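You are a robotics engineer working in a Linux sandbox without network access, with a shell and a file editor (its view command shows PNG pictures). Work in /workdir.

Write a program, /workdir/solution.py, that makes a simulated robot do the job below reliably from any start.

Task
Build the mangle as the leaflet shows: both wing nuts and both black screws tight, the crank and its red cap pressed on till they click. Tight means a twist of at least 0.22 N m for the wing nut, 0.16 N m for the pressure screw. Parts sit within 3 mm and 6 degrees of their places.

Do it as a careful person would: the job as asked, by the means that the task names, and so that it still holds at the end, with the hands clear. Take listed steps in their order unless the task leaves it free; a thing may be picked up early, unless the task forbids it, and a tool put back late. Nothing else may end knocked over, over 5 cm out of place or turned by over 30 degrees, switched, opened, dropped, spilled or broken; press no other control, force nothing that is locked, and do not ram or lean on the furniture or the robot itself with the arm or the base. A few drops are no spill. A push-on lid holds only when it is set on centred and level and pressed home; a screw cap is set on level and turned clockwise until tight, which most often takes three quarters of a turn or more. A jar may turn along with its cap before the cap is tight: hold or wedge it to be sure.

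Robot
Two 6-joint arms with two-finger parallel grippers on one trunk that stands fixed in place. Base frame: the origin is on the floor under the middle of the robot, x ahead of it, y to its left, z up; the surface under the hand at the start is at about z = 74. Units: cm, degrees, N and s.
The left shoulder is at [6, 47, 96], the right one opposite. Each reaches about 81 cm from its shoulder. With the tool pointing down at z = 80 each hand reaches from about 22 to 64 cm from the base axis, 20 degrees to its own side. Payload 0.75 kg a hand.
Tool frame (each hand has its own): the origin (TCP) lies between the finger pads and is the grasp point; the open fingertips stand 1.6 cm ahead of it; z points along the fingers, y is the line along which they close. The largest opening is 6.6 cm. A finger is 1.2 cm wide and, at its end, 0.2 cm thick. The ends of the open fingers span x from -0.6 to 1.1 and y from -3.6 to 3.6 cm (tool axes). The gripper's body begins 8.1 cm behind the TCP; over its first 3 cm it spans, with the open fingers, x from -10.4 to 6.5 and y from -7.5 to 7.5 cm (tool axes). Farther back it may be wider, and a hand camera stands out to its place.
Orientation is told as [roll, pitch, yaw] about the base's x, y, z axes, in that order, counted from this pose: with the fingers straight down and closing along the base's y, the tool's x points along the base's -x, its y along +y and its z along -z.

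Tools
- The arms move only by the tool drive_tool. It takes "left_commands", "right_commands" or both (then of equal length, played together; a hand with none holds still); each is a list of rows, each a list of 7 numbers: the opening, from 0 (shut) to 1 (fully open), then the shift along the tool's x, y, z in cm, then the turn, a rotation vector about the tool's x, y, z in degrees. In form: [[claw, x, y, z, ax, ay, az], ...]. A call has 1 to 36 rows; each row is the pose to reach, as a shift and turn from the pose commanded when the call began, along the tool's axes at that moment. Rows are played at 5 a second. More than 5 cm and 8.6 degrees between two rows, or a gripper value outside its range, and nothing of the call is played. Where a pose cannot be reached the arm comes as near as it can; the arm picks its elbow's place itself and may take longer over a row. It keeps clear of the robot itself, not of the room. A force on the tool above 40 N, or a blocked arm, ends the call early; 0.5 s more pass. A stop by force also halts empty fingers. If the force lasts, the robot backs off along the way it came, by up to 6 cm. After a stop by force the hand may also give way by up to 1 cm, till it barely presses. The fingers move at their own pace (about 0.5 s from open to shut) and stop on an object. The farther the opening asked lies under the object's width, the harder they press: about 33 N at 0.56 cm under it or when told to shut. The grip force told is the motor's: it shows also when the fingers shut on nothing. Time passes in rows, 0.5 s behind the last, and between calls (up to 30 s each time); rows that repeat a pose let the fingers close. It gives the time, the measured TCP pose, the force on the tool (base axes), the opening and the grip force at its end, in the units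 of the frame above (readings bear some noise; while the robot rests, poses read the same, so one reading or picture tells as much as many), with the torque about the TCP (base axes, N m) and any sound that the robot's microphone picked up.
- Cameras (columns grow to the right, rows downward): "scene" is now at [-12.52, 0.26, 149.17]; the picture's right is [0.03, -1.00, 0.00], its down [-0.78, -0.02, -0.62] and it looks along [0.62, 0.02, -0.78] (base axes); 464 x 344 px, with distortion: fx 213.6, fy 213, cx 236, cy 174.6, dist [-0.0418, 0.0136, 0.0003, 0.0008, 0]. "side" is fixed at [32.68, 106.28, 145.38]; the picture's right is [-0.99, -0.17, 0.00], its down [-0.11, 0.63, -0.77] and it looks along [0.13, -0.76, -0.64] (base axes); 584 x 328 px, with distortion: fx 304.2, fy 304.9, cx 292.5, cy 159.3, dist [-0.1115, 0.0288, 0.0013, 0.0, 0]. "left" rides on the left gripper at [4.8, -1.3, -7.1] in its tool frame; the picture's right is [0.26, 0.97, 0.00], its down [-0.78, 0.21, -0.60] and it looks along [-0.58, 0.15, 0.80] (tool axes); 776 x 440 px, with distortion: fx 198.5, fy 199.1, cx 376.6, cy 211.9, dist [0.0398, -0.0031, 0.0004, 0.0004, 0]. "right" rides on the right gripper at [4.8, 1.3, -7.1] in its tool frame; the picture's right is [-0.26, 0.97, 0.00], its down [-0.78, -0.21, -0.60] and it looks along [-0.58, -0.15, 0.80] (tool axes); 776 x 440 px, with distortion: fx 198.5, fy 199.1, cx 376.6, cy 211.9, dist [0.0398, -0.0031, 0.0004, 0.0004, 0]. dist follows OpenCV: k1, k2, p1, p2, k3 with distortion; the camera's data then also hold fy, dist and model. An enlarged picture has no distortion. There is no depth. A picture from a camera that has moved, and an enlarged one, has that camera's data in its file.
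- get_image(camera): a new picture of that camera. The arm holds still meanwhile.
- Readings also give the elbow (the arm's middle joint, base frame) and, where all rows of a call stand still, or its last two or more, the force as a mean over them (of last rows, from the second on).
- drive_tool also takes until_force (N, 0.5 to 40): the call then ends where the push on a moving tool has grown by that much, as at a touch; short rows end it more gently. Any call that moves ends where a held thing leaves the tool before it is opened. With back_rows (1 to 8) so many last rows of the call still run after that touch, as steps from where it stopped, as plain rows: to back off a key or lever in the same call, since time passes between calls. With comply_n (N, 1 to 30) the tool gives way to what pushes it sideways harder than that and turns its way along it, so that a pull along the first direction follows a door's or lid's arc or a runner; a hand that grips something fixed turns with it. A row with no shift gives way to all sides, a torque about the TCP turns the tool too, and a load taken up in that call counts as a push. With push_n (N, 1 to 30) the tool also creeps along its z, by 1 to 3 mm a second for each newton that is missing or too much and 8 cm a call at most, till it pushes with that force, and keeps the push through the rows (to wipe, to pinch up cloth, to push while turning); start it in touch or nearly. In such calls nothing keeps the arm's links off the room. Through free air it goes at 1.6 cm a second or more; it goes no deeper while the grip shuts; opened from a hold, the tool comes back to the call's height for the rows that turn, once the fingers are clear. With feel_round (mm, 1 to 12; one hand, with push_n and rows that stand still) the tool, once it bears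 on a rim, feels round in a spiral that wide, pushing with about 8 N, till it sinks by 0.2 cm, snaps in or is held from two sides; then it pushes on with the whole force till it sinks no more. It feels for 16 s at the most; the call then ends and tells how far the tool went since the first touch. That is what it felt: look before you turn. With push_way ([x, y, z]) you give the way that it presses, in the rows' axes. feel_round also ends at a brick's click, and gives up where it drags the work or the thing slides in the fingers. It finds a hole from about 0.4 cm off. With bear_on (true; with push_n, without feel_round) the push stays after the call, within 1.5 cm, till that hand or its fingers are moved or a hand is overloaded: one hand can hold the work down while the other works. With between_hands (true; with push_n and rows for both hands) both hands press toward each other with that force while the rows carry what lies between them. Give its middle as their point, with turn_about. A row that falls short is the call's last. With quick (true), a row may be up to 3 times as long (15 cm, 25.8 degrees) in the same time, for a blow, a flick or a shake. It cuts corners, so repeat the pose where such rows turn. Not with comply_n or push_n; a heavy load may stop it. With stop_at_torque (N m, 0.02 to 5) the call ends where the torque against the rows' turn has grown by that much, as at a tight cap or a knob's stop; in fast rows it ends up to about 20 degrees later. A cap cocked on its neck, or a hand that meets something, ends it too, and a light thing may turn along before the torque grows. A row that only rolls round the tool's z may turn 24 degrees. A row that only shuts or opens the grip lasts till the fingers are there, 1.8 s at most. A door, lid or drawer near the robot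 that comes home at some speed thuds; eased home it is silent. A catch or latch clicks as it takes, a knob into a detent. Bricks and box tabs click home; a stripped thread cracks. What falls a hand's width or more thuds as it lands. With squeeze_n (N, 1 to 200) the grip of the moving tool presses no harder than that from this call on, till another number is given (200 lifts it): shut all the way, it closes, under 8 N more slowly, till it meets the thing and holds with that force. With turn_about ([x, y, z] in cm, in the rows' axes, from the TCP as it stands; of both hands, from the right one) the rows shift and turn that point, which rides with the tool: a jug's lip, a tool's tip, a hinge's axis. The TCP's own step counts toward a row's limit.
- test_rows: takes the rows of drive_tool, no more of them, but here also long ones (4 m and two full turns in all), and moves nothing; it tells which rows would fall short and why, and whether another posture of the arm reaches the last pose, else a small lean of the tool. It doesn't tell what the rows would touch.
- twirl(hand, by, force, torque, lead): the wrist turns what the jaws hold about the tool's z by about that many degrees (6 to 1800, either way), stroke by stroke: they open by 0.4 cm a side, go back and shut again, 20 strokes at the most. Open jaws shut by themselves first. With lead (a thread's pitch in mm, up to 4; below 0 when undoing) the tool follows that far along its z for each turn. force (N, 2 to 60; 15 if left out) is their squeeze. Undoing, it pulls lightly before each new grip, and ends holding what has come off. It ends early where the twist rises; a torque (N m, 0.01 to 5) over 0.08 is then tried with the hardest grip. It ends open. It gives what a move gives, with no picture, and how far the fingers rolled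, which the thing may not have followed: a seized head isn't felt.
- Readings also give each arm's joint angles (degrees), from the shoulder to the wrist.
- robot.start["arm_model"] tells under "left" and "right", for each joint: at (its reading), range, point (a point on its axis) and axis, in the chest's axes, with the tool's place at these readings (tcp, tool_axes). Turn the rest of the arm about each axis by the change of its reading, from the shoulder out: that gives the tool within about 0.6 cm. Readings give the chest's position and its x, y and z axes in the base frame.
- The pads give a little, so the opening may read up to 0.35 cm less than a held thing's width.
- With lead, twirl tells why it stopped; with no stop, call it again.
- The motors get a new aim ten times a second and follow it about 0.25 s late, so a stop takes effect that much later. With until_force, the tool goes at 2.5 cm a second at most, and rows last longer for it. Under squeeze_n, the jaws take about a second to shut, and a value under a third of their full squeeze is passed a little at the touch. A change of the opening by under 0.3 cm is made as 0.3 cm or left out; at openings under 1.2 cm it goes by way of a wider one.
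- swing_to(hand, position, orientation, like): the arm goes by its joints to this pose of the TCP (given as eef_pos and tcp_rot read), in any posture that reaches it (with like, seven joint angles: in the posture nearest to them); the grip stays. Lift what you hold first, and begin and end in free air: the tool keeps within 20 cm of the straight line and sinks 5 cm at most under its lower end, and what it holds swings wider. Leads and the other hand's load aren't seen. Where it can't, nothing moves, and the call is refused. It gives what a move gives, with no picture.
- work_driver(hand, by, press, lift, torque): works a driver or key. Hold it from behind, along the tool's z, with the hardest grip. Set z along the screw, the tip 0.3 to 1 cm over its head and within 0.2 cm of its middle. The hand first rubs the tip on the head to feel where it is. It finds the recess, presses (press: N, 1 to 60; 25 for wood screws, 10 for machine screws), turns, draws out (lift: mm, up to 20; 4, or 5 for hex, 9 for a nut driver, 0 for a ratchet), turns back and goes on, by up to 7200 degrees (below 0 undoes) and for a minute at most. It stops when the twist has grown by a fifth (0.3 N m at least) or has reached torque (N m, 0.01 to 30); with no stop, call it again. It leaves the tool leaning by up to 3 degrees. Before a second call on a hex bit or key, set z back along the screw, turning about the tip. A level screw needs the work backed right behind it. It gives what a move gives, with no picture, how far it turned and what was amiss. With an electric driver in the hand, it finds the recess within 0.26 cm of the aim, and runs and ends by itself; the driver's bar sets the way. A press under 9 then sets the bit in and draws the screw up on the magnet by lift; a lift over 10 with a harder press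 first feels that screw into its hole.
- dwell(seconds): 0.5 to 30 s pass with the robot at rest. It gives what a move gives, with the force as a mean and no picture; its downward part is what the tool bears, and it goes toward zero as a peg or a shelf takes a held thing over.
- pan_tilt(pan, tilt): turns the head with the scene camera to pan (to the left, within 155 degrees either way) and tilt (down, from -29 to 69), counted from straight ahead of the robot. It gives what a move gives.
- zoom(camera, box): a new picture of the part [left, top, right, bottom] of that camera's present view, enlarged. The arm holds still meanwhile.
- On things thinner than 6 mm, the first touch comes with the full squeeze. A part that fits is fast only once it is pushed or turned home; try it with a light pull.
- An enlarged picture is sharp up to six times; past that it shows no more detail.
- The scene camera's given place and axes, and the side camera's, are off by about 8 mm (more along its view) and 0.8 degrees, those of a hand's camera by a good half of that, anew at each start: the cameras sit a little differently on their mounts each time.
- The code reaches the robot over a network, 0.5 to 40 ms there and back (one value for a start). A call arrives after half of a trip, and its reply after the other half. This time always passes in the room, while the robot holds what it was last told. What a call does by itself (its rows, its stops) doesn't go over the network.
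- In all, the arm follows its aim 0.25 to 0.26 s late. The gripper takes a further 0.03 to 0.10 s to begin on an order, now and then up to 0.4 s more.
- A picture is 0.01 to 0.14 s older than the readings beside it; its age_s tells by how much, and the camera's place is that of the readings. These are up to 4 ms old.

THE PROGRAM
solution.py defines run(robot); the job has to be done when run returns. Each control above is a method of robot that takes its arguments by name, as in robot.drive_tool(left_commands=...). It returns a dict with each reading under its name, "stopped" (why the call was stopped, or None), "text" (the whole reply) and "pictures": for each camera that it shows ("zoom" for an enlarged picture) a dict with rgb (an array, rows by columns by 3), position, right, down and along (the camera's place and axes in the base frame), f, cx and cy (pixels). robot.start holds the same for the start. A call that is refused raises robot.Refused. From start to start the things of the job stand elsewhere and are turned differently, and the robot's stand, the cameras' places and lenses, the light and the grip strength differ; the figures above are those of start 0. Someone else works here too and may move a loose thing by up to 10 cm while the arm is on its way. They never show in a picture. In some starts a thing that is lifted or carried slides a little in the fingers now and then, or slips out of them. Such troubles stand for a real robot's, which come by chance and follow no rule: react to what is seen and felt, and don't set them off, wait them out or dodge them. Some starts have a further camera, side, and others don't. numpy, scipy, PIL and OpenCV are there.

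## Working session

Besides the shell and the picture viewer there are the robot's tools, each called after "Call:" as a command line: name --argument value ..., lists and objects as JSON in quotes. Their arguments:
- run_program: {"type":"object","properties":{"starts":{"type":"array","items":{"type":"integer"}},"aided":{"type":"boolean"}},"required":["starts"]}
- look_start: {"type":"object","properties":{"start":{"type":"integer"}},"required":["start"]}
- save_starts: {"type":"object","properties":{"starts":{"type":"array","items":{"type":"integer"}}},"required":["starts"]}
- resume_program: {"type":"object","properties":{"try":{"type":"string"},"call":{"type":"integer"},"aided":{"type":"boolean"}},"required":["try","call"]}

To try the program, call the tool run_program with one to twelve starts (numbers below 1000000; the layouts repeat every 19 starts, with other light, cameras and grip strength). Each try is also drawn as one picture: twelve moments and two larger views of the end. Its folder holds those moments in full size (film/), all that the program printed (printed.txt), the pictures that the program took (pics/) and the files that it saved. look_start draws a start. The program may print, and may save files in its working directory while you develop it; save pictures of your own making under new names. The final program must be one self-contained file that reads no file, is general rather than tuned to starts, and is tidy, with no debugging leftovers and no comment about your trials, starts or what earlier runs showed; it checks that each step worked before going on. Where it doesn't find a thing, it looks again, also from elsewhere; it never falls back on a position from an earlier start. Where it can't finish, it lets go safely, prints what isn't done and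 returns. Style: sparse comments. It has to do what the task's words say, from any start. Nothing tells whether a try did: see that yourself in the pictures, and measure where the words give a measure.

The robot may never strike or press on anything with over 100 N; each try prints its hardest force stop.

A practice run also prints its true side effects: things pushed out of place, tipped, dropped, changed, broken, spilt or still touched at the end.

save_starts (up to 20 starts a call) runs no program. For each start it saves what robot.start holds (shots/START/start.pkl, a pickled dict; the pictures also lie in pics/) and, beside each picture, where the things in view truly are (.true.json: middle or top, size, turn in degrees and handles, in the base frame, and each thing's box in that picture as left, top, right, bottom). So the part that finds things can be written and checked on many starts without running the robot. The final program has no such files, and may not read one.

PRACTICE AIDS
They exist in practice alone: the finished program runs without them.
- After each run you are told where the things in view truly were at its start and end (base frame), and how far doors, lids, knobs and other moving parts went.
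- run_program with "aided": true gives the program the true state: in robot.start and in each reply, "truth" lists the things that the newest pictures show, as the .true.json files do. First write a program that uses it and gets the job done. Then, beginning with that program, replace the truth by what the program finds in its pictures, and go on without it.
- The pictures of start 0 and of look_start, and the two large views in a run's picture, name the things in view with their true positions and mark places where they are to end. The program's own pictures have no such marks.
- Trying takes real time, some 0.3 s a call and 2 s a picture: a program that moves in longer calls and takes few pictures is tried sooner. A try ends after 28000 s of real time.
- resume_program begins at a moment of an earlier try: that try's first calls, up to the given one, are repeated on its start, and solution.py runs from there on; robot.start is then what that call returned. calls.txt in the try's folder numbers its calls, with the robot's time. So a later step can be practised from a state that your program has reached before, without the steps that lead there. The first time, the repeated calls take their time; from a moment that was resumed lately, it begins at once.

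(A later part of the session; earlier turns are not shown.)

Call:
run_program --starts '[3]'

```text
start 3: the program ran to its end; ended at 78 s after 95 calls; force stops 0; side effects: none; picture: runs/011_start3/film.png
truly, at the start (base frame, cm): mangle frame middle [47.1, 16.1, 83.8], turned -86.0 degrees; drip pan middle [54.2, -18.2, 75.0], turned -91.0 degrees; drive roller middle [45.2, 35.1, 76.8], turned -90.0 degrees; pressure roller middle [43.8, 42.7, 76.8], turned -90.0 degrees; top bar middle [28.8, 18.6, 75.3], turned -90.0 degrees; brass bearing middle [28.5, -1.1, 75.1], turned -116.0 degrees; sliding bearing middle [35.3, -3.8, 75.7], turned -97.0 degrees; coil spring middle [33.9, -17.3, 75.4], turned -64.0 degrees; spring button middle [24.4, -17.7, 74.7], turned -75.0 degrees; feed board middle [48.0, 51.3, 74.5], turned -2.0 degrees; brass bearing middle [28.2, -7.7, 75.1], turned -85.0 degrees; sliding bearing middle [35.5, -9.5, 75.7], turned -72.0 degrees; coil spring middle [29.4, -16.3, 75.4], turned -67.0 degrees; spring button middle [30.3, -26.8, 74.7], turned -63.0 degrees; feed board middle [52.5, 64.6, 74.5], turned -18.0 degrees; wing nut middle [40.1, 0.6, 75.0], turned -9.0 degrees
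truly, at the end (base frame, cm): mangle frame middle [47.1, 16.1, 83.8], turned -86.0 degrees; drip pan middle [54.2, -18.2, 75.0], turned -91.0 degrees; drive roller middle [45.2, 35.1, 76.8], turned -90.0 degrees; pressure roller middle [43.8, 42.7, 76.8], turned -90.0 degrees; top bar middle [28.8, 18.6, 75.3], turned -90.0 degrees; brass bearing middle [28.5, -1.1, 75.1], turned -116.0 degrees; sliding bearing middle [35.3, -3.8, 75.7], turned -97.0 degrees; coil spring middle [33.9, -17.3, 75.4], turned -64.0 degrees; spring button middle [24.4, -17.7, 74.7], turned -75.0 degrees; feed board middle [48.0, 51.3, 74.5], turned -2.0 degrees; brass bearing middle [28.2, -7.7, 75.1], turned -85.0 degrees; sliding bearing middle [35.5, -9.5, 75.7], turned -72.0 degrees; coil spring middle [29.4, -16.3, 75.4], turned -67.0 degrees; spring button middle [30.3, -26.8, 74.7], turned -63.0 degrees; feed board middle [52.5, 64.6, 74.5], turned -18.0 degrees; wing nut middle [40.1, 0.6, 75.0], turned -9.0 degrees
zero [0.02 0.03 0.03 0.02 0.04 0.04]
sh 0.03 [0.02 0.03 0.09 0.03 0.15 0.07] [ 0.01 -0.03  0.01  0.02  0.01 -0.04  0.02  0.07 -0.04]
sh 0.1 [0.01 0.43 0.05 0.   0.14 0.01] [0.01 0.48 0.16 0.01 0.17 0.03 0.22 0.01 0.27]
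sh 0.3 [0.03 0.88 0.05 0.12 0.15 0.04] [0.18 0.3  0.33 0.24 0.15 0.51 0.18 0.56 0.26]
all 0.03
[[ 0.02 -0.    0.03 -0.04  0.04  0.04  0.01  0.11 -0.02  0.16 -0.  ]
 [ 0.15  0.29  0.06  0.11  0.31 -0.03  0.02 -0.03 -0.03  0.03  0.05]
 [ 0.14  0.07 -0.07  0.07  0.   -0.07  0.    0.    0.07 -0.    0.21]
 [ 0.01  0.04 -0.11 -0.04 -0.12  0.07 -0.01  0.01  0.07 -0.05  0.61]]
all 0.1
[[ 0.18  0.03  0.3   0.05  0.15  0.02  0.09  0.22  0.07  0.16  0.03]
 [ 0.04  0.06  0.31 -0.02  0.12  0.25  0.02  0.37  0.   -0.02  0.05]
 [ 0.    0.21  0.01  0.21  0.08  0.22 -0.    0.    0.22 -0.    0.06]
 [ 0.17  0.05 -0.02  0.31 -0.03  0.15 -0.02 -0.15  0.59  0.02 -0.12]]
[-0.21  0.   -0.37] [ 1.  -0.8  1.2]
STOP stopped in row 8 (left hand): the force on the tool changed by as much as was asked; the commanded pose now lies on the row's line, as far along as the tool got
time: 58.2
left_eef_pos: [44.44, 15.93, 77.37]
left_tcp_rot: [0.4, 0.2, 4.3]
left_ft_force: [-0.5, 0.0, 1.7]
left_moment: [-0.1, -0.02, -0.05]
left_opening: 6.61
left_finger_force: 0.1
left_joint angles: [39.0, 42.5, 0.0, 81.4, -0.1, 56.5, 43.3]
left_elbow: [25.2, 31.5, 114.11]
right_eef_pos: [24.89, -44.98, 104.61]
right_tcp_rot: [-0.1, 0.8, 0.0]
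right_ft_force: [0.4, 0.8, 0.7]
right_moment: [0.03, -0.03, -0.01]
rig
[44.44 15.93 77.37] [-0.5  0.   1.7]
[44.44 15.93 77.38] [-0.7  0.2 -0.3]
[44.45 15.94 77.38] [-1.3  0.7  0.8]
up [44.42 15.97 77.39] [ 0.9 -0.3 -0.4]
up [44.41 15.98 77.4 ] [ 2.1 -1.8 -0.4]
up [44.3  16.05 77.42] [ 0.7 -0.4 -0.8]
up [44.2  16.15 77.41] [ 0.5  1.4 -1.5]
pull [44.11 16.06 77.39] [ 4.5 -1.9  0.2]
pull [43.3  16.15 77.4 ] [ 4.6 -2.1  1.3]
pull [42.82 16.18 77.38] [ 7.7 -3.6 -1.5]
pull [42.74 16.25 77.41] [15.5 -6.6 -5.8]
pull [42.65 16.53 77.6 ] [20.9 -6.1 -6.8]
pull [39.24 15.35 77.67] [ 0.9 -0.3 -0.7]
pull [38.3  15.71 77.06] [ 3.  -1.3 -1.5]
pull [37.45 15.73 77.  ] [ 2.3 -2.8 -1.2]
pull [36.56 15.65 77.14] [ 3.  -2.  -2.4]
pull [35.62 15.56 77.13] [ 1.6 -2.2 -2. ]
pull [34.77 15.47 77.22] [ 3.8 -2.1 -1.8]
```

```bash
cd /workdir; head -28 runs/011_start3/printed.txt
```

```text
zero [0.02 0.03 0.03 0.02 0.04 0.04]
sh 0.03 [0.02 0.03 0.09 0.03 0.15 0.07] [ 0.01 -0.03  0.01  0.02  0.01 -0.04  0.02  0.07 -0.04]
sh 0.1 [0.01 0.43 0.05 0.   0.14 0.01] [0.01 0.48 0.16 0.01 0.17 0.03 0.22 0.01 0.27]
sh 0.3 [0.03 0.88 0.05 0.12 0.15 0.04] [0.18 0.3  0.33 0.24 0.15 0.51 0.18 0.56 0.26]
all 0.03
[[ 0.02 -0.    0.03 -0.04  0.04  0.04  0.01  0.11 -0.02  0.16 -0.  ]
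 [ 0.15  0.29  0.06  0.11  0.31 -0.03  0.02 -0.03 -0.03  0.03  0.05]
 [ 0.14  0.07 -0.07  0.07  0.   -0.07  0.    0.    0.07 -0.    0.21]
 [ 0.01  0.04 -0.11 -0.04 -0.12  0.07 -0.01  0.01  0.07 -0.05  0.61]]
all 0.1
[[ 0.18  0.03  0.3   0.05  0.15  0.02  0.09  0.22  0.07  0.16  0.03]
 [ 0.04  0.06  0.31 -0.02  0.12  0.25  0.02  0.37  0.   -0.02  0.05]
 [ 0.    0.21  0.01  0.21  0.08  0.22 -0.    0.    0.22 -0.    0.06]
 [ 0.17  0.05 -0.02  0.31 -0.03  0.15 -0.02 -0.15  0.59  0.02 -0.12]]
[-0.21  0.   -0.37] [ 1.  -0.8  1.2]
STOP stopped in row 8 (left hand): the force on the tool changed by as much as was asked; the commanded pose now lies on the row's line, as far along as the tool got
time: 58.2
left_eef_pos: [44.44, 15.93, 77.37]
left_tcp_rot: [0.4, 0.2, 4.3]
left_ft_force: [-0.5, 0.0, 1.7]
left_moment: [-0.1, -0.02, -0.05]
left_opening: 6.61
left_finger_force: 0.1
left_joint angles: [39.0, 42.5, 0.0, 81.4, -0.1, 56.5, 43.3]
left_elbow: [25.2, 31.5, 114.11]
right_eef_pos: [24.89, -44.98, 104.61]
right_tcp_rot: [-0.1, 0.8, 0.0]
right_ft_force: [0.4, 0.8, 0.7]
```

```bash
cd /workdir && ls -la . dev runs pics | head -150
```

```text
.:
total 36
drwxr-xr-x  7 agent agent 4096 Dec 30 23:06 .
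drwxr-xr-x 22 root  root  4096 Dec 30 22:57 ..
drwxr-xr-x  3 agent agent 4096 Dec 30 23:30 dev
drwxr-xr-x  2 agent agent 4096 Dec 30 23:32 pics
drwxr-xr-x 13 agent agent 4096 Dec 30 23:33 runs
drwxr-xr-x 21 agent agent 4096 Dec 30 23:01 shots
-rw-r--r--  1 agent agent 1361 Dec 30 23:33 solution.py
drwxr-xr-x  3 agent agent 4096 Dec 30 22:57 start0

dev:
total 252
drwxr-xr-x 3 agent agent   4096 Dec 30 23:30 .
drwxr-xr-x 7 agent agent   4096 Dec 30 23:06 ..
drwxr-xr-x 2 agent agent   4096 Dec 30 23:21 __pycache__
-rw-r--r-- 1 agent agent 121627 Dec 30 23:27 cal3.pkl
-rw-r--r-- 1 agent agent   5121 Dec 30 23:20 ex.py
-rw-r--r-- 1 agent agent  22933 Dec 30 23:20 fr3.pkl
-rw-r--r-- 1 agent agent    877 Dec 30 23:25 frameP.pkl
-rw-r--r-- 1 agent agent   5456 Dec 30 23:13 geo.py
-rw-r--r-- 1 agent agent   2674 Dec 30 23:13 manual.py
-rw-r--r-- 1 agent agent    670 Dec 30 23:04 mosaic.py
-rw-r--r-- 1 agent agent   4400 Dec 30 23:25 pfit.py
-rw-r--r-- 1 agent agent    644 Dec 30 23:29 plot.py
-rw-r--r-- 1 agent agent   2643 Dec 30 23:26 shapes.py
-rw-r--r-- 1 agent agent    955 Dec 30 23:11 sheet.py
-rw-r--r-- 1 agent agent   1129 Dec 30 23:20 t1.py
-rw-r--r-- 1 agent agent   1516 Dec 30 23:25 t2.py
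-rw-r--r-- 1 agent agent   3367 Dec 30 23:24 t3.py
-rw-r--r-- 1 agent agent    668 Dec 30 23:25 t4.py
-rw-r--r-- 1 agent agent    671 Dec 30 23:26 t5.py
-rw-r--r-- 1 agent agent   1499 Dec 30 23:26 t6.py
-rw-r--r-- 1 agent agent   2375 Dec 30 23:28 t7.py
-rw-r--r-- 1 agent agent    643 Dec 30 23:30 t8.py
-rw-r--r-- 1 agent agent  14503 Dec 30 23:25 vis.py

pics:
total 13204
drwxr-xr-x 2 agent agent    4096 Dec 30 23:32 .
drwxr-xr-x 7 agent agent    4096 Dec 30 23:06 ..
-rw-r--r-- 1 agent agent 1668026 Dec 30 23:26 a.png
-rw-r--r-- 1 agent agent  383240 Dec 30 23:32 b.png
-rw-r--r-- 1 agent agent 1726235 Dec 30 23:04 l1.png
-rw-r--r-- 1 agent agent 1863369 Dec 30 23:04 l2.png
-rw-r--r-- 1 agent agent 1622827 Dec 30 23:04 l3.png
-rw-r--r-- 1 agent agent 2042061 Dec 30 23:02 lay.png
-rw-r--r-- 1 agent agent 3549542 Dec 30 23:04 mos.png
-rw-r--r-- 1 agent agent  642877 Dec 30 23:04 mos_s.png

runs:
total 52
drwxr-xr-x 13 agent agent 4096 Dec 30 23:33 .
drwxr-xr-x  7 agent agent 4096 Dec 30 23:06 ..
drwxr-xr-x  4 agent agent 4096 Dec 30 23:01 002_start0
drwxr-xr-x  4 agent agent 4096 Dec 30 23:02 003_start0
drwxr-xr-x  4 agent agent 4096 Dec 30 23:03 004_start0
drwxr-xr-x  4 agent agent 4096 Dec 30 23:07 005_start0
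drwxr-xr-x  4 agent agent 4096 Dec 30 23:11 006_start0
drwxr-xr-x  4 agent agent 4096 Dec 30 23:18 007_start0
drwxr-xr-x  4 agent agent 4096 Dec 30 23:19 007_start3
drwxr-xr-x  4 agent agent 4096 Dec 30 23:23 008_start3
drwxr-xr-x  4 agent agent 4096 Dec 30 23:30 009_start3
drwxr-xr-x  4 agent agent 4096 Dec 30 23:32 010_start3
drwxr-xr-x  4 agent agent 4096 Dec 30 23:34 011_start3
```

```bash
cd /workdir && cat dev/geo.py dev/vis.py
```

```text
import math
import time

import cv2
import numpy as np
from scipy import ndimage, optimize
from scipy.spatial import ConvexHull
from scipy.spatial.transform import Rotation

# ---------------------------------------------------------------- geometry

DOWN = np.diag([-1.0, 1.0, -1.0])
EX, EY, EZ = np.eye(3)


def unit(v):
    v = np.asarray(v, float)
    return v / np.linalg.norm(v)


def wrap(deg, period=360.0):
    return (deg + period / 2) % period - period / 2


def rot(v):
    """Rotation matrix of a rotation vector in degrees."""
    return cv2.Rodrigues(np.radians(np.asarray(v, float)))[0]


def rotvec(R):
    return np.degrees(Rotation.from_matrix(R[:3, :3]).as_rotvec())


def pose(p=(0, 0, 0), R=None):
    T = np.eye(4)
    T[:3, 3] = p
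    if R is not None:
        T[:3, :3] = R
    return T


def shift(x, y, z):
    return pose((x, y, z))


def turn(x, y, z):
    return pose(R=rot((x, y, z)))


def flat(x, y, z, yaw):
    return pose((x, y, z), rot((0, 0, yaw)))


def inv(T):
    return pose(-T[:3, :3].T @ T[:3, 3], T[:3, :3].T)


def apply(T, p):
    return np.asarray(p, float) @ T[:3, :3].T + T[:3, 3]


def yaw_of(T):
    return math.degrees(math.atan2(T[1, 0], T[0, 0]))


def angle(a, b):
    return math.degrees(math.acos(np.clip(np.dot(unit(a), unit(b)), -1, 1)))


def gap(A, B):
    return np.linalg.norm(A[:3, 3] - B[:3, 3]), np.linalg.norm(rotvec(A[:3, :3].T @ B[:3, :3]))


def blend(A, B, s):
    R = A[:3, :3] @ rot(s * rotvec(A[:3, :3].T @ B[:3, :3]))
    return pose(A[:3, 3] + s * (B[:3, 3] - A[:3, 3]), R)


def swivel(a, b):
    """The shortest rotation that takes direction a to direction b."""
    axis = np.cross(unit(a), unit(b))
    n = np.linalg.norm(axis)
    return np.eye(3) if n < 1e-9 else rot(axis / n * angle(a, b))


def read_pose(reply, side):
    R = Rotation.from_euler('xyz', reply[side + '_tcp_rot'], degrees=True).as_matrix()
    return pose(reply[side + '_eef_pos'], R @ DOWN)


class Chain:
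    """Kinematics of one arm, from the arm model in the start readings."""

    def __init__(self, start, side):
        model = start['arm_model'][side]
        used = [0, 1, 3, 4, 5, 6]
        at = np.array(model['at'], float)[used]
        self.limits = np.array(model['range'], float)[used]
        points = np.array(model['point'], float)[used] + start['chest position']
        self.sign = float(np.sign(model['axis'][0][2]))
        self.base = points[1]
        out = rot((0, 0, self.sign * at[0])) @ EX
        upper = points[2] - points[1]
        self.upper = np.linalg.norm(upper)
        self.crook = math.degrees(math.atan2(upper @ out, upper[2])) - at[1]
        self.fore = np.linalg.norm(points[4] - points[2])
        self.hand = np.linalg.norm(np.array(model['tcp']) + start['chest position'] - points[4])
        self.mount = np.array([[0.0, 0, 1], [0, 1, 0], [-1, 0, 0]])
        self.signs = np.array([self.sign, 1, 1, self.sign, 1, self.sign])

    def frames(self, q):
        """Joint points, joint axes and the tool pose."""
        q = np.asarray(q, float) * self.signs
        R0 = rot((0, 0, q[0]))
        R1 = R0 @ rot((0, q[1] + self.crook, 0))
        elbow = self.base + R1[:, 2] * self.upper
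        R2 = R0 @ rot((0, q[1] + q[2] - 90, 0))
        wrist = elbow + R2[:, 0] * self.fore
        R3 = R2 @ rot((q[3], 0, 0))
        R4 = R3 @ rot((0, q[4], 0))
        R5 = R4 @ rot((q[5], 0, 0))
        points = np.array([self.base, self.base, elbow, wrist, wrist, wrist])
        axes = np.array([EZ, R0[:, 1], R0[:, 1], R2[:, 0], R3[:, 1], R4[:, 0]]) * self.signs[:, None]
        return points, axes, pose(wrist + R5[:, 0] * self.hand, R5 @ self.mount)

    def forward(self, q):
        return self.frames(q)[2]

    def jacobian(self, q):
        """Shift (cm) and turn (degrees) of the tool for each degree of each joint."""
        points, axes, T = self.frames(q)
        return np.vstack([np.radians(np.cross(axes, T[:3, 3] - points)).T, axes.T])

    def inverse(self, T, near=None, slack=0.0):
        """Joint angles for a tool pose, or None where it is out of reach."""
        w = T[:3, 3] - T[:3, 2] * self.hand - self.base
        d = np.linalg.norm(w)
        if d > self.upper + self.fore - slack or d < 8:
            return None
        azimuth = math.degrees(math.atan2(w[1], w[0]))
        bend = math.degrees(math.acos((d * d - self.upper ** 2 - self.fore ** 2) / (2 * self.upper * self.fore)))
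        lift = math.degrees(math.acos((d * d + self.upper ** 2 - self.fore ** 2) / (2 * d * self.upper)))
        q1 = math.degrees(math.atan2(math.hypot(w[0], w[1]), w[2])) - lift - self.crook
        q2 = bend + self.crook
        M = (rot((0, 0, azimuth)) @ rot((0, q1 + q2 - 90, 0))).T @ T[:3, :3] @ self.mount.T
        best = None
        for s in (1, -1):
            q4 = s * math.degrees(math.acos(np.clip(M[0, 0], -1, 1)))
            q3 = math.degrees(math.atan2(s * M[1, 0], -s * M[2, 0]))
            q5 = math.degrees(math.atan2(s * M[0, 1], s * M[0, 2]))
            q = np.array([azimuth, q1, q2, q3, q4, q5]) * self.signs
            if near is not None:
                q[3:] = near[3:] + wrap(q[3:] - near[3:])
                if best is None or np.abs(q - near).sum() < np.abs(best - near).sum():
                    best = q
            elif s == 1:
                best = q
        if (best < self.limits[:, 0] + 2 * slack).any() or (best > self.limits[:, 1] - 2 * slack).any():
            return None
        return best
from geo import *

# ---------------------------------------------------------------- shapes and model fitting


def box(x0, x1, y0, y1, z0, z1):
    return np.array([(x, y, z) for x in (x0, x1) for y in (y0, y1) for z in (z0, z1)], float)


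def slab(x0, x1, outline):
    """A convex (y, z) outline drawn out along x."""
    return np.array([(x, y, z) for x in (x0, x1) for y, z in outline], float)


def lathe(profile, x=0.0, y=0.0, n=18):
    """A convex (z, radius) profile turned about an upright axis."""
    a = np.arange(n) * 2 * np.pi / n
    grow = 2 / (1 + math.cos(np.pi / n))
    return np.vstack([np.c_[x + grow * r * np.cos(a), y + grow * r * np.sin(a), np.full(n, z)] for z, r in profile])


def ring(x, y, z, r, n=18):
    return lathe([(z, r)], x, y, n)


def mirrored(solids, axis):
    flip = np.ones(3)
    flip[axis] = -1
    return list(solids) + [s * flip for s in solids]


class Shape:
    """A union of convex solids, with points along its edges and along the rims of its holes."""

    def __init__(self, solids, rims=(), step=0.2, plain=(), only=None):
        self.solids = list(solids) + list(plain)
        self.vertices = np.vstack(list(solids) + list(rims) + list(plain))
        planes, edges, first = [], [], 0
        for k, v in enumerate(self.solids):
            hull = ConvexHull(v)
            eq = hull.equations
            planes.append(eq[np.unique(np.round(eq, 3) + 0.0, axis=0, return_index=True)[1]])
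            if k >= len(solids):
                continue
            for f, others in enumerate(hull.neighbors):
                for j, g in enumerate(others):
                    if g > f and eq[f, :3] @ eq[g, :3] < 0.9999:
                        a, b = np.delete(hull.simplices[f], j) + first
                        edges.append((a, b, eq[f, :3], eq[g, :3], eq[f, :3] @ eq[g, :3] < 0.82, False))
            first += len(v)
        for v in rims:
            up = unit(np.cross(v[1] - v[0], v[2] - v[1]))
            edges += [(first + i, first + (i + 1) % len(v), up, up, True, True) for i in range(len(v))]
            first += len(v)
        self.planes = np.vstack(planes).astype(np.float32)
        self.starts = np.cumsum([0] + [len(p) for p in planes[:-1]])
        self.middles = np.array([(v.min(0) + v.max(0)) / 2 for v in self.solids])
        self.radii = np.array([np.linalg.norm(v - m, axis=1).max() for v, m in zip(self.solids, self.middles)])
        self.middle = (self.vertices.min(0) + self.vertices.max(0)) / 2
        if edges:
            self._sample(edges, step, only)

    def _sample(self, edges, step, only):
        a, b, n1, n2, sharp, rim = (np.array(c) for c in zip(*edges))
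        length = np.linalg.norm(self.vertices[b] - self.vertices[a], axis=1)
        count = np.maximum(1, np.round(length / step)).astype(int)
        e = np.repeat(np.arange(len(a)), count)
        t = np.concatenate([(np.arange(c) + 0.5) / c for c in count])[:, None]
        points = (1 - t) * self.vertices[a[e]] + t * self.vertices[b[e]]
        along = ((self.vertices[b] - self.vertices[a]) / length[:, None])[e]
        across = np.cross(along, n1[e])
        angles = (np.arange(12) + 0.37) * np.pi / 6
        filled = sum(self.contains(points + 0.02 * (math.cos(w) * n1[e] + math.sin(w) * across)).astype(int)
                     for w in angles)
        real = rim[e] | (filled < 6) | ~sharp[e] & (filled < 7) | sharp[e] & (filled > 7) & (filled < 11)
        keep = real & (rim[e] | (length[e] > 0.25 * step) | (np.arange(len(e)) % 2 == 0))
        if only is not None:
            keep &= only(points)
        e = e[keep]
        self.links = (a[e], b[e], t[keep])
        self.points, self.along = points[keep], along[keep]
        self.n1, self.n2, self.sharp = n1[e], n2[e], sharp[e]
        self.inner = filled[keep] > 7

    def contains(self, points):
        d = points.astype(np.float32) @ self.planes[:, :3].T + self.planes[:, 3]
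        return (np.maximum.reduceat(d, self.starts, axis=1) < 0).any(1)

    def hides(self, points, eye, margin=0.03):
        """Which of the points this shape hides from the eye (all in its own frame)."""
        hidden = np.zeros(len(points), bool)
        rays = points - eye
        length = np.linalg.norm(rays, axis=1)
        to_middle = self.middles - eye
        reach = (rays / length[:, None]) @ to_middle.T
        near = ((to_middle ** 2).sum(1) - reach ** 2 < self.radii ** 2) & (reach - self.radii < length[:, None])
        for k in np.flatnonzero(near.any(0)):
            i = np.flatnonzero(near[:, k] & ~hidden)
            planes = self.planes[self.starts[k]:self.starts[k + 1] if k + 1 < len(self.starts) else None]
            a = points[i] @ planes[:, :3].T + planes[:, 3] + margin
            b = planes[:, :3] @ eye + planes[:, 3] + margin
            t = a / (a - b + 1e-12)
            enter = np.where(a > 0, np.where(b > 0, 2.0, t), 0.0).max(1)
            leave = np.where((a <= 0) & (b > 0), t, 1.0).min(1)
            hidden[i] = enter < leave
        return hidden


class View:
    """One picture with its lens. Poses of things are given in the camera's frame."""

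    def __init__(self, picture):
        self.rgb = np.ascontiguousarray(picture['rgb'])
        self.h, self.w = self.rgb.shape[:2]
        self.f = np.array([picture['f'], picture.get('fy', picture['f'])])
        self.c = np.array([picture['cx'], picture['cy']]) - 0.5
        self.dist = np.array(picture.get('dist', [0] * 5), float)
        u, _, vt = np.linalg.svd(np.c_[picture['right'], picture['down'], picture['along']])
        self.told = pose(picture['position'], u @ vt)
        self.smooth = cv2.GaussianBlur(self.rgb.astype(np.float32), (0, 0), 0.7)
        self._bearings = {}

    def project(self, p):
        p = np.atleast_2d(p)
        x = p[:, :2] / np.maximum(p[:, 2:], 0.3)
        if self.dist.any():
            k1, k2, p1, p2 = self.dist[:4]
            r = np.minimum((x ** 2).sum(1), 6.0)
            xy = 2 * x[:, 0] * x[:, 1]
            x = x * (1 + k1 * r + k2 * r * r)[:, None] + np.c_[p1 * xy + p2 * (r + 2 * x[:, 0] ** 2),
                                                               p2 * xy + p1 * (r + 2 * x[:, 1] ** 2)]
        return x * self.f + self.c

    def rays(self, uv):
        K = np.array([[self.f[0], 0, self.c[0]], [0, self.f[1], self.c[1]], [0, 0, 1]])
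        x = cv2.undistortPoints(np.array(uv, float).reshape(-1, 1, 2), K, self.dist)[:, 0]
        return np.c_[x, np.ones(len(x))]

    def inside(self, uv, border=3):
        return (uv >= border).all(-1) & (uv[..., 0] < self.w - border) & (uv[..., 1] < self.h - border)

    def outline(self, shape, T, others=(), limit=900):
        """The edge points of a shape that can be seen: indices, pixels and normals in the picture."""
        eye = inv(T)[:3, 3]
        to_eye = eye - shape.points
        f1, f2 = (to_eye * shape.n1).sum(1) > 0, (to_eye * shape.n2).sum(1) > 0
        i = np.flatnonzero((f1 != f2) | shape.sharp & f1)
        p = apply(T, shape.points[i])
        i = i[self.inside(self.project(p)) & (p[:, 2] > 1)]
        if len(i) > 2 * limit:
            i = i[np.linspace(0, len(i) - 1, 2 * limit).astype(int)]
        i = i[~shape.hides(shape.points[i], eye)]
        for other, P in others:
            back = inv(P)
            i = i[~other.hides(apply(back @ T, shape.points[i]), back[:3, 3], -0.03)]
        p = apply(T, shape.points[i])
        uv = self.project(p)
        d = self.project(p + 0.01 * shape.along[i] @ T[:3, :3].T) - uv
        size = np.linalg.norm(d, axis=1)
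        normal = np.c_[-d[:, 1], d[:, 0]] / np.maximum(size, 1e-9)[:, None]
        out = self.project(p + 0.01 * (shape.n1[i] + shape.n2[i]) @ T[:3, :3].T) - uv
        normal *= np.where((out * normal).sum(1) < 0, -1, 1)[:, None]
        ok = size > 0.0025 * self.f[0] / p[:, 2]
        return i[ok], uv[ok], normal[ok], (f1 != f2)[i[ok]] & ~shape.inner[i[ok]]

    def profiles(self, uv, normal, reach):
        """How much like an edge the picture is at each step along each normal."""
        s = np.arange(-reach - 1, reach + 2, dtype=np.float32)
        line = (uv[:, None] + s[None, :, None] * normal[:, None]).astype(np.float32)
        side = (np.c_[normal[:, 1], -normal[:, 0]][:, None] * 1.2).astype(np.float32)
        a, b, c = (cv2.remap(self.smooth, line + k * side, None, cv2.INTER_LINEAR, borderMode=cv2.BORDER_REPLICATE)
                   for k in (-1, 0, 1))
        mean = (a + b + c) / 3
        level = ndimage.uniform_filter1d(mean.mean(2), 9, axis=1, mode='nearest')[:, 1:-1] + 40
        across = tinted_norm(mean[:, 2:] - mean[:, :-2]) / 2
        lengthwise = tinted_norm(c - a)[:, 1:-1] / 2.4
        return np.maximum(across - 0.8 * lengthwise, 0) / level

    def bearings(self, stride):
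        """Edge strength for each of twelve directions, at a stride, with an empty border."""
        if stride not in self._bearings:
            image = self.smooth[:self.h // stride * stride, :self.w // stride * stride]
            image = cv2.resize(image, (self.w // stride, self.h // stride), interpolation=cv2.INTER_AREA)
            grey = image.mean(2, keepdims=True)
            level = cv2.blur(grey, (7, 7)) + 40
            image = np.dstack([grey, 1.22 * (image - grey)])
            gx, gy = (cv2.Sobel(image, cv2.CV_32F, a, 1 - a, scale=0.125) for a in (1, 0))
            xx, xy, yy = (gx * gx).sum(2), (gx * gy).sum(2), (gy * gy).sum(2)
            size = np.sqrt(np.hypot(xx - yy, 2 * xy)) / level
            size = size ** 2 / (size ** 2 + 0.03 ** 2)
            direction = np.arctan2(2 * xy, xx - yy)
            maps = [size * np.maximum(np.cos(direction - k * np.pi / 6), 0) ** 3 for k in range(12)]
            maps = np.array([cv2.GaussianBlur(m.astype(np.float32), (0, 0), 1.0) for m in maps])
            self._bearings[stride] = np.pad(maps, ((0, 0), (1, 1), (1, 1)))
        return self._bearings[stride]


def tinted_norm(d):
    grey = d.mean(-1)
    return np.sqrt(grey ** 2 + 1.5 * ((d - grey[..., None]) ** 2).sum(-1))


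def peaks(strength, count=4):
    """Offsets and weights of the strongest maxima in each profile."""
    left, mid, right = strength[:, :-2], strength[:, 1:-1], strength[:, 2:]
    height = np.where((mid > left) & (mid >= right), mid, 0)
    j = np.argsort(-height, axis=1)[:, :count]
    left, mid, right, height = (np.take_along_axis(a, j, 1) for a in (left, mid, right, height))
    offset = j + 1 - strength.shape[1] // 2 + np.clip(0.5 * (left - right) / (left - 2 * mid + right - 1e-9), -0.5, 0.5)
    return offset, height ** 2 / (height ** 2 + 0.025 ** 2) * (0.5 + 0.5 * height / (height.max(1, keepdims=True) + 1e-6))


def twist(x):
    return pose(x[:3], rot(x[3:]))


def untwist(T):
    return np.r_[T[:3, 3], rotvec(T)]


def pixel_rates(view, T, points, normal):
    """Pixels along each normal for each cm and degree of a step of the body in its own frame."""
    p = apply(T, points)
    uv = view.project(p)
    g = np.stack([((view.project(p + 0.001 * T[:3, k]) - uv) * normal).sum(1) for k in range(3)], 1) / 0.001
    return np.c_[g, np.radians(np.cross(points, g))]


def pull(offset, weight, now, sigma):
    """Where each edge point is drawn to, and how firmly."""
    w = weight * np.exp(-0.5 * ((offset - now[:, None]) / sigma) ** 2)
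    total = w.sum(1)
    return (w * offset).sum(1) / (total + 1e-9), total / (total + 0.25)


def spread(*sigmas):
    """The information matrix of independent errors."""
    return np.diag(1.0 / np.array(sigmas, float) ** 2)


def carry(T):
    """Maps a step in the frame T to the same step in T's parent frame."""
    R, (x, y, z) = T[:3, :3], T[:3, 3]
    A = np.zeros((6, 6))
    A[:3, :3] = A[3:, 3:] = R
    A[:3, 3:] = np.radians(np.array([[0, -z, y], [z, 0, -x], [-y, x, 0]]) @ R)
    return A


class Fit:
    def __init__(self, T, score=0.0, count=0, info=None):
        self.T, self.score, self.count = T, score, count
        self.info = np.zeros((6, 6)) if info is None else info


def refine(view, shape, T, prior, others=(), reaches=(10, 4), anchor=None):
    """Fits a shape's pose to the edges in a picture; prior is the information on steps away from anchor."""
    anchor = T if anchor is None else anchor
    fit = Fit(T)
    for reach in reaches:
        i, uv, normal, rim = view.outline(shape, T, others)
        if len(i) < 12:
            return Fit(T)
        offset, weight = peaks(view.profiles(uv, normal, reach + 2))
        trust = np.where(rim, 1.0, 0.6) * min(1.0, 60 / len(i))
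        points = shape.points[i]
        for sigma in np.geomspace(reach / 2, max(0.8, reach / 7), 7):
            now = ((view.project(apply(T, points)) - uv) * normal).sum(1)
            target, firm = pull(offset, weight, now, sigma)
            J = pixel_rates(view, T, points, normal)
            w = firm * trust / max(0.5, 0.5 * sigma) ** 2
            H = J.T @ (J * w[:, None])
            T = T @ twist(np.linalg.solve(H + prior, J.T @ (w * (target - now)) - prior @ untwist(inv(anchor) @ T)))
        now = ((view.project(apply(T, points)) - uv) * normal).sum(1)
        close = (weight * np.exp(-0.5 * ((offset - now[:, None]) / 1.3) ** 2)).max(1)
        fit = Fit(T, float(close @ trust / trust.sum()), len(i), H)
    return fit


def slide(view, shape, T, radius, others=(), keep=1):
    """Tries a shape at every shift in the picture up to radius (pixels); gives the best poses with their scores."""
    i, uv, normal, rim = view.outline(shape, T, others, 250)
    if len(i) < 12:
        return [(0.0, T)]
    stride = max(1, int(radius / 14))
    maps = view.bearings(stride)
    k = np.round(np.arctan2(normal[:, 1], normal[:, 0]) / np.pi * len(maps)).astype(int) % len(maps)
    steps = np.arange(-(int(radius) // stride), int(radius) // stride + 1)
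    u = np.clip(np.round((uv[:, 0, None] + 0.5) / stride - 0.5).astype(int) + steps + 1, 0, maps.shape[2] - 1)
    v = np.clip(np.round((uv[:, 1, None] + 0.5) / stride - 0.5).astype(int) + steps + 1, 0, maps.shape[1] - 1)
    trust = np.where(rim, 1.0, 0.5)
    score = np.tensordot(trust, maps[k[:, None, None], v[:, :, None], u[:, None, :]], 1) / trust.sum()
    score *= 1 - 0.15 * (steps[:, None] ** 2 + steps ** 2) / steps[-1] ** 2
    tops = np.argwhere(score == ndimage.maximum_filter(score, 5))
    tops = tops[np.argsort(-score[tuple(tops.T)])[:keep]]
    middle = np.median(uv, axis=0)
    here = view.rays(middle)[0]
    return [(float(score[a, b]), pose(R=swivel(here, view.rays(middle + stride * steps[[b, a]])[0])) @ T) for a, b in tops]
```

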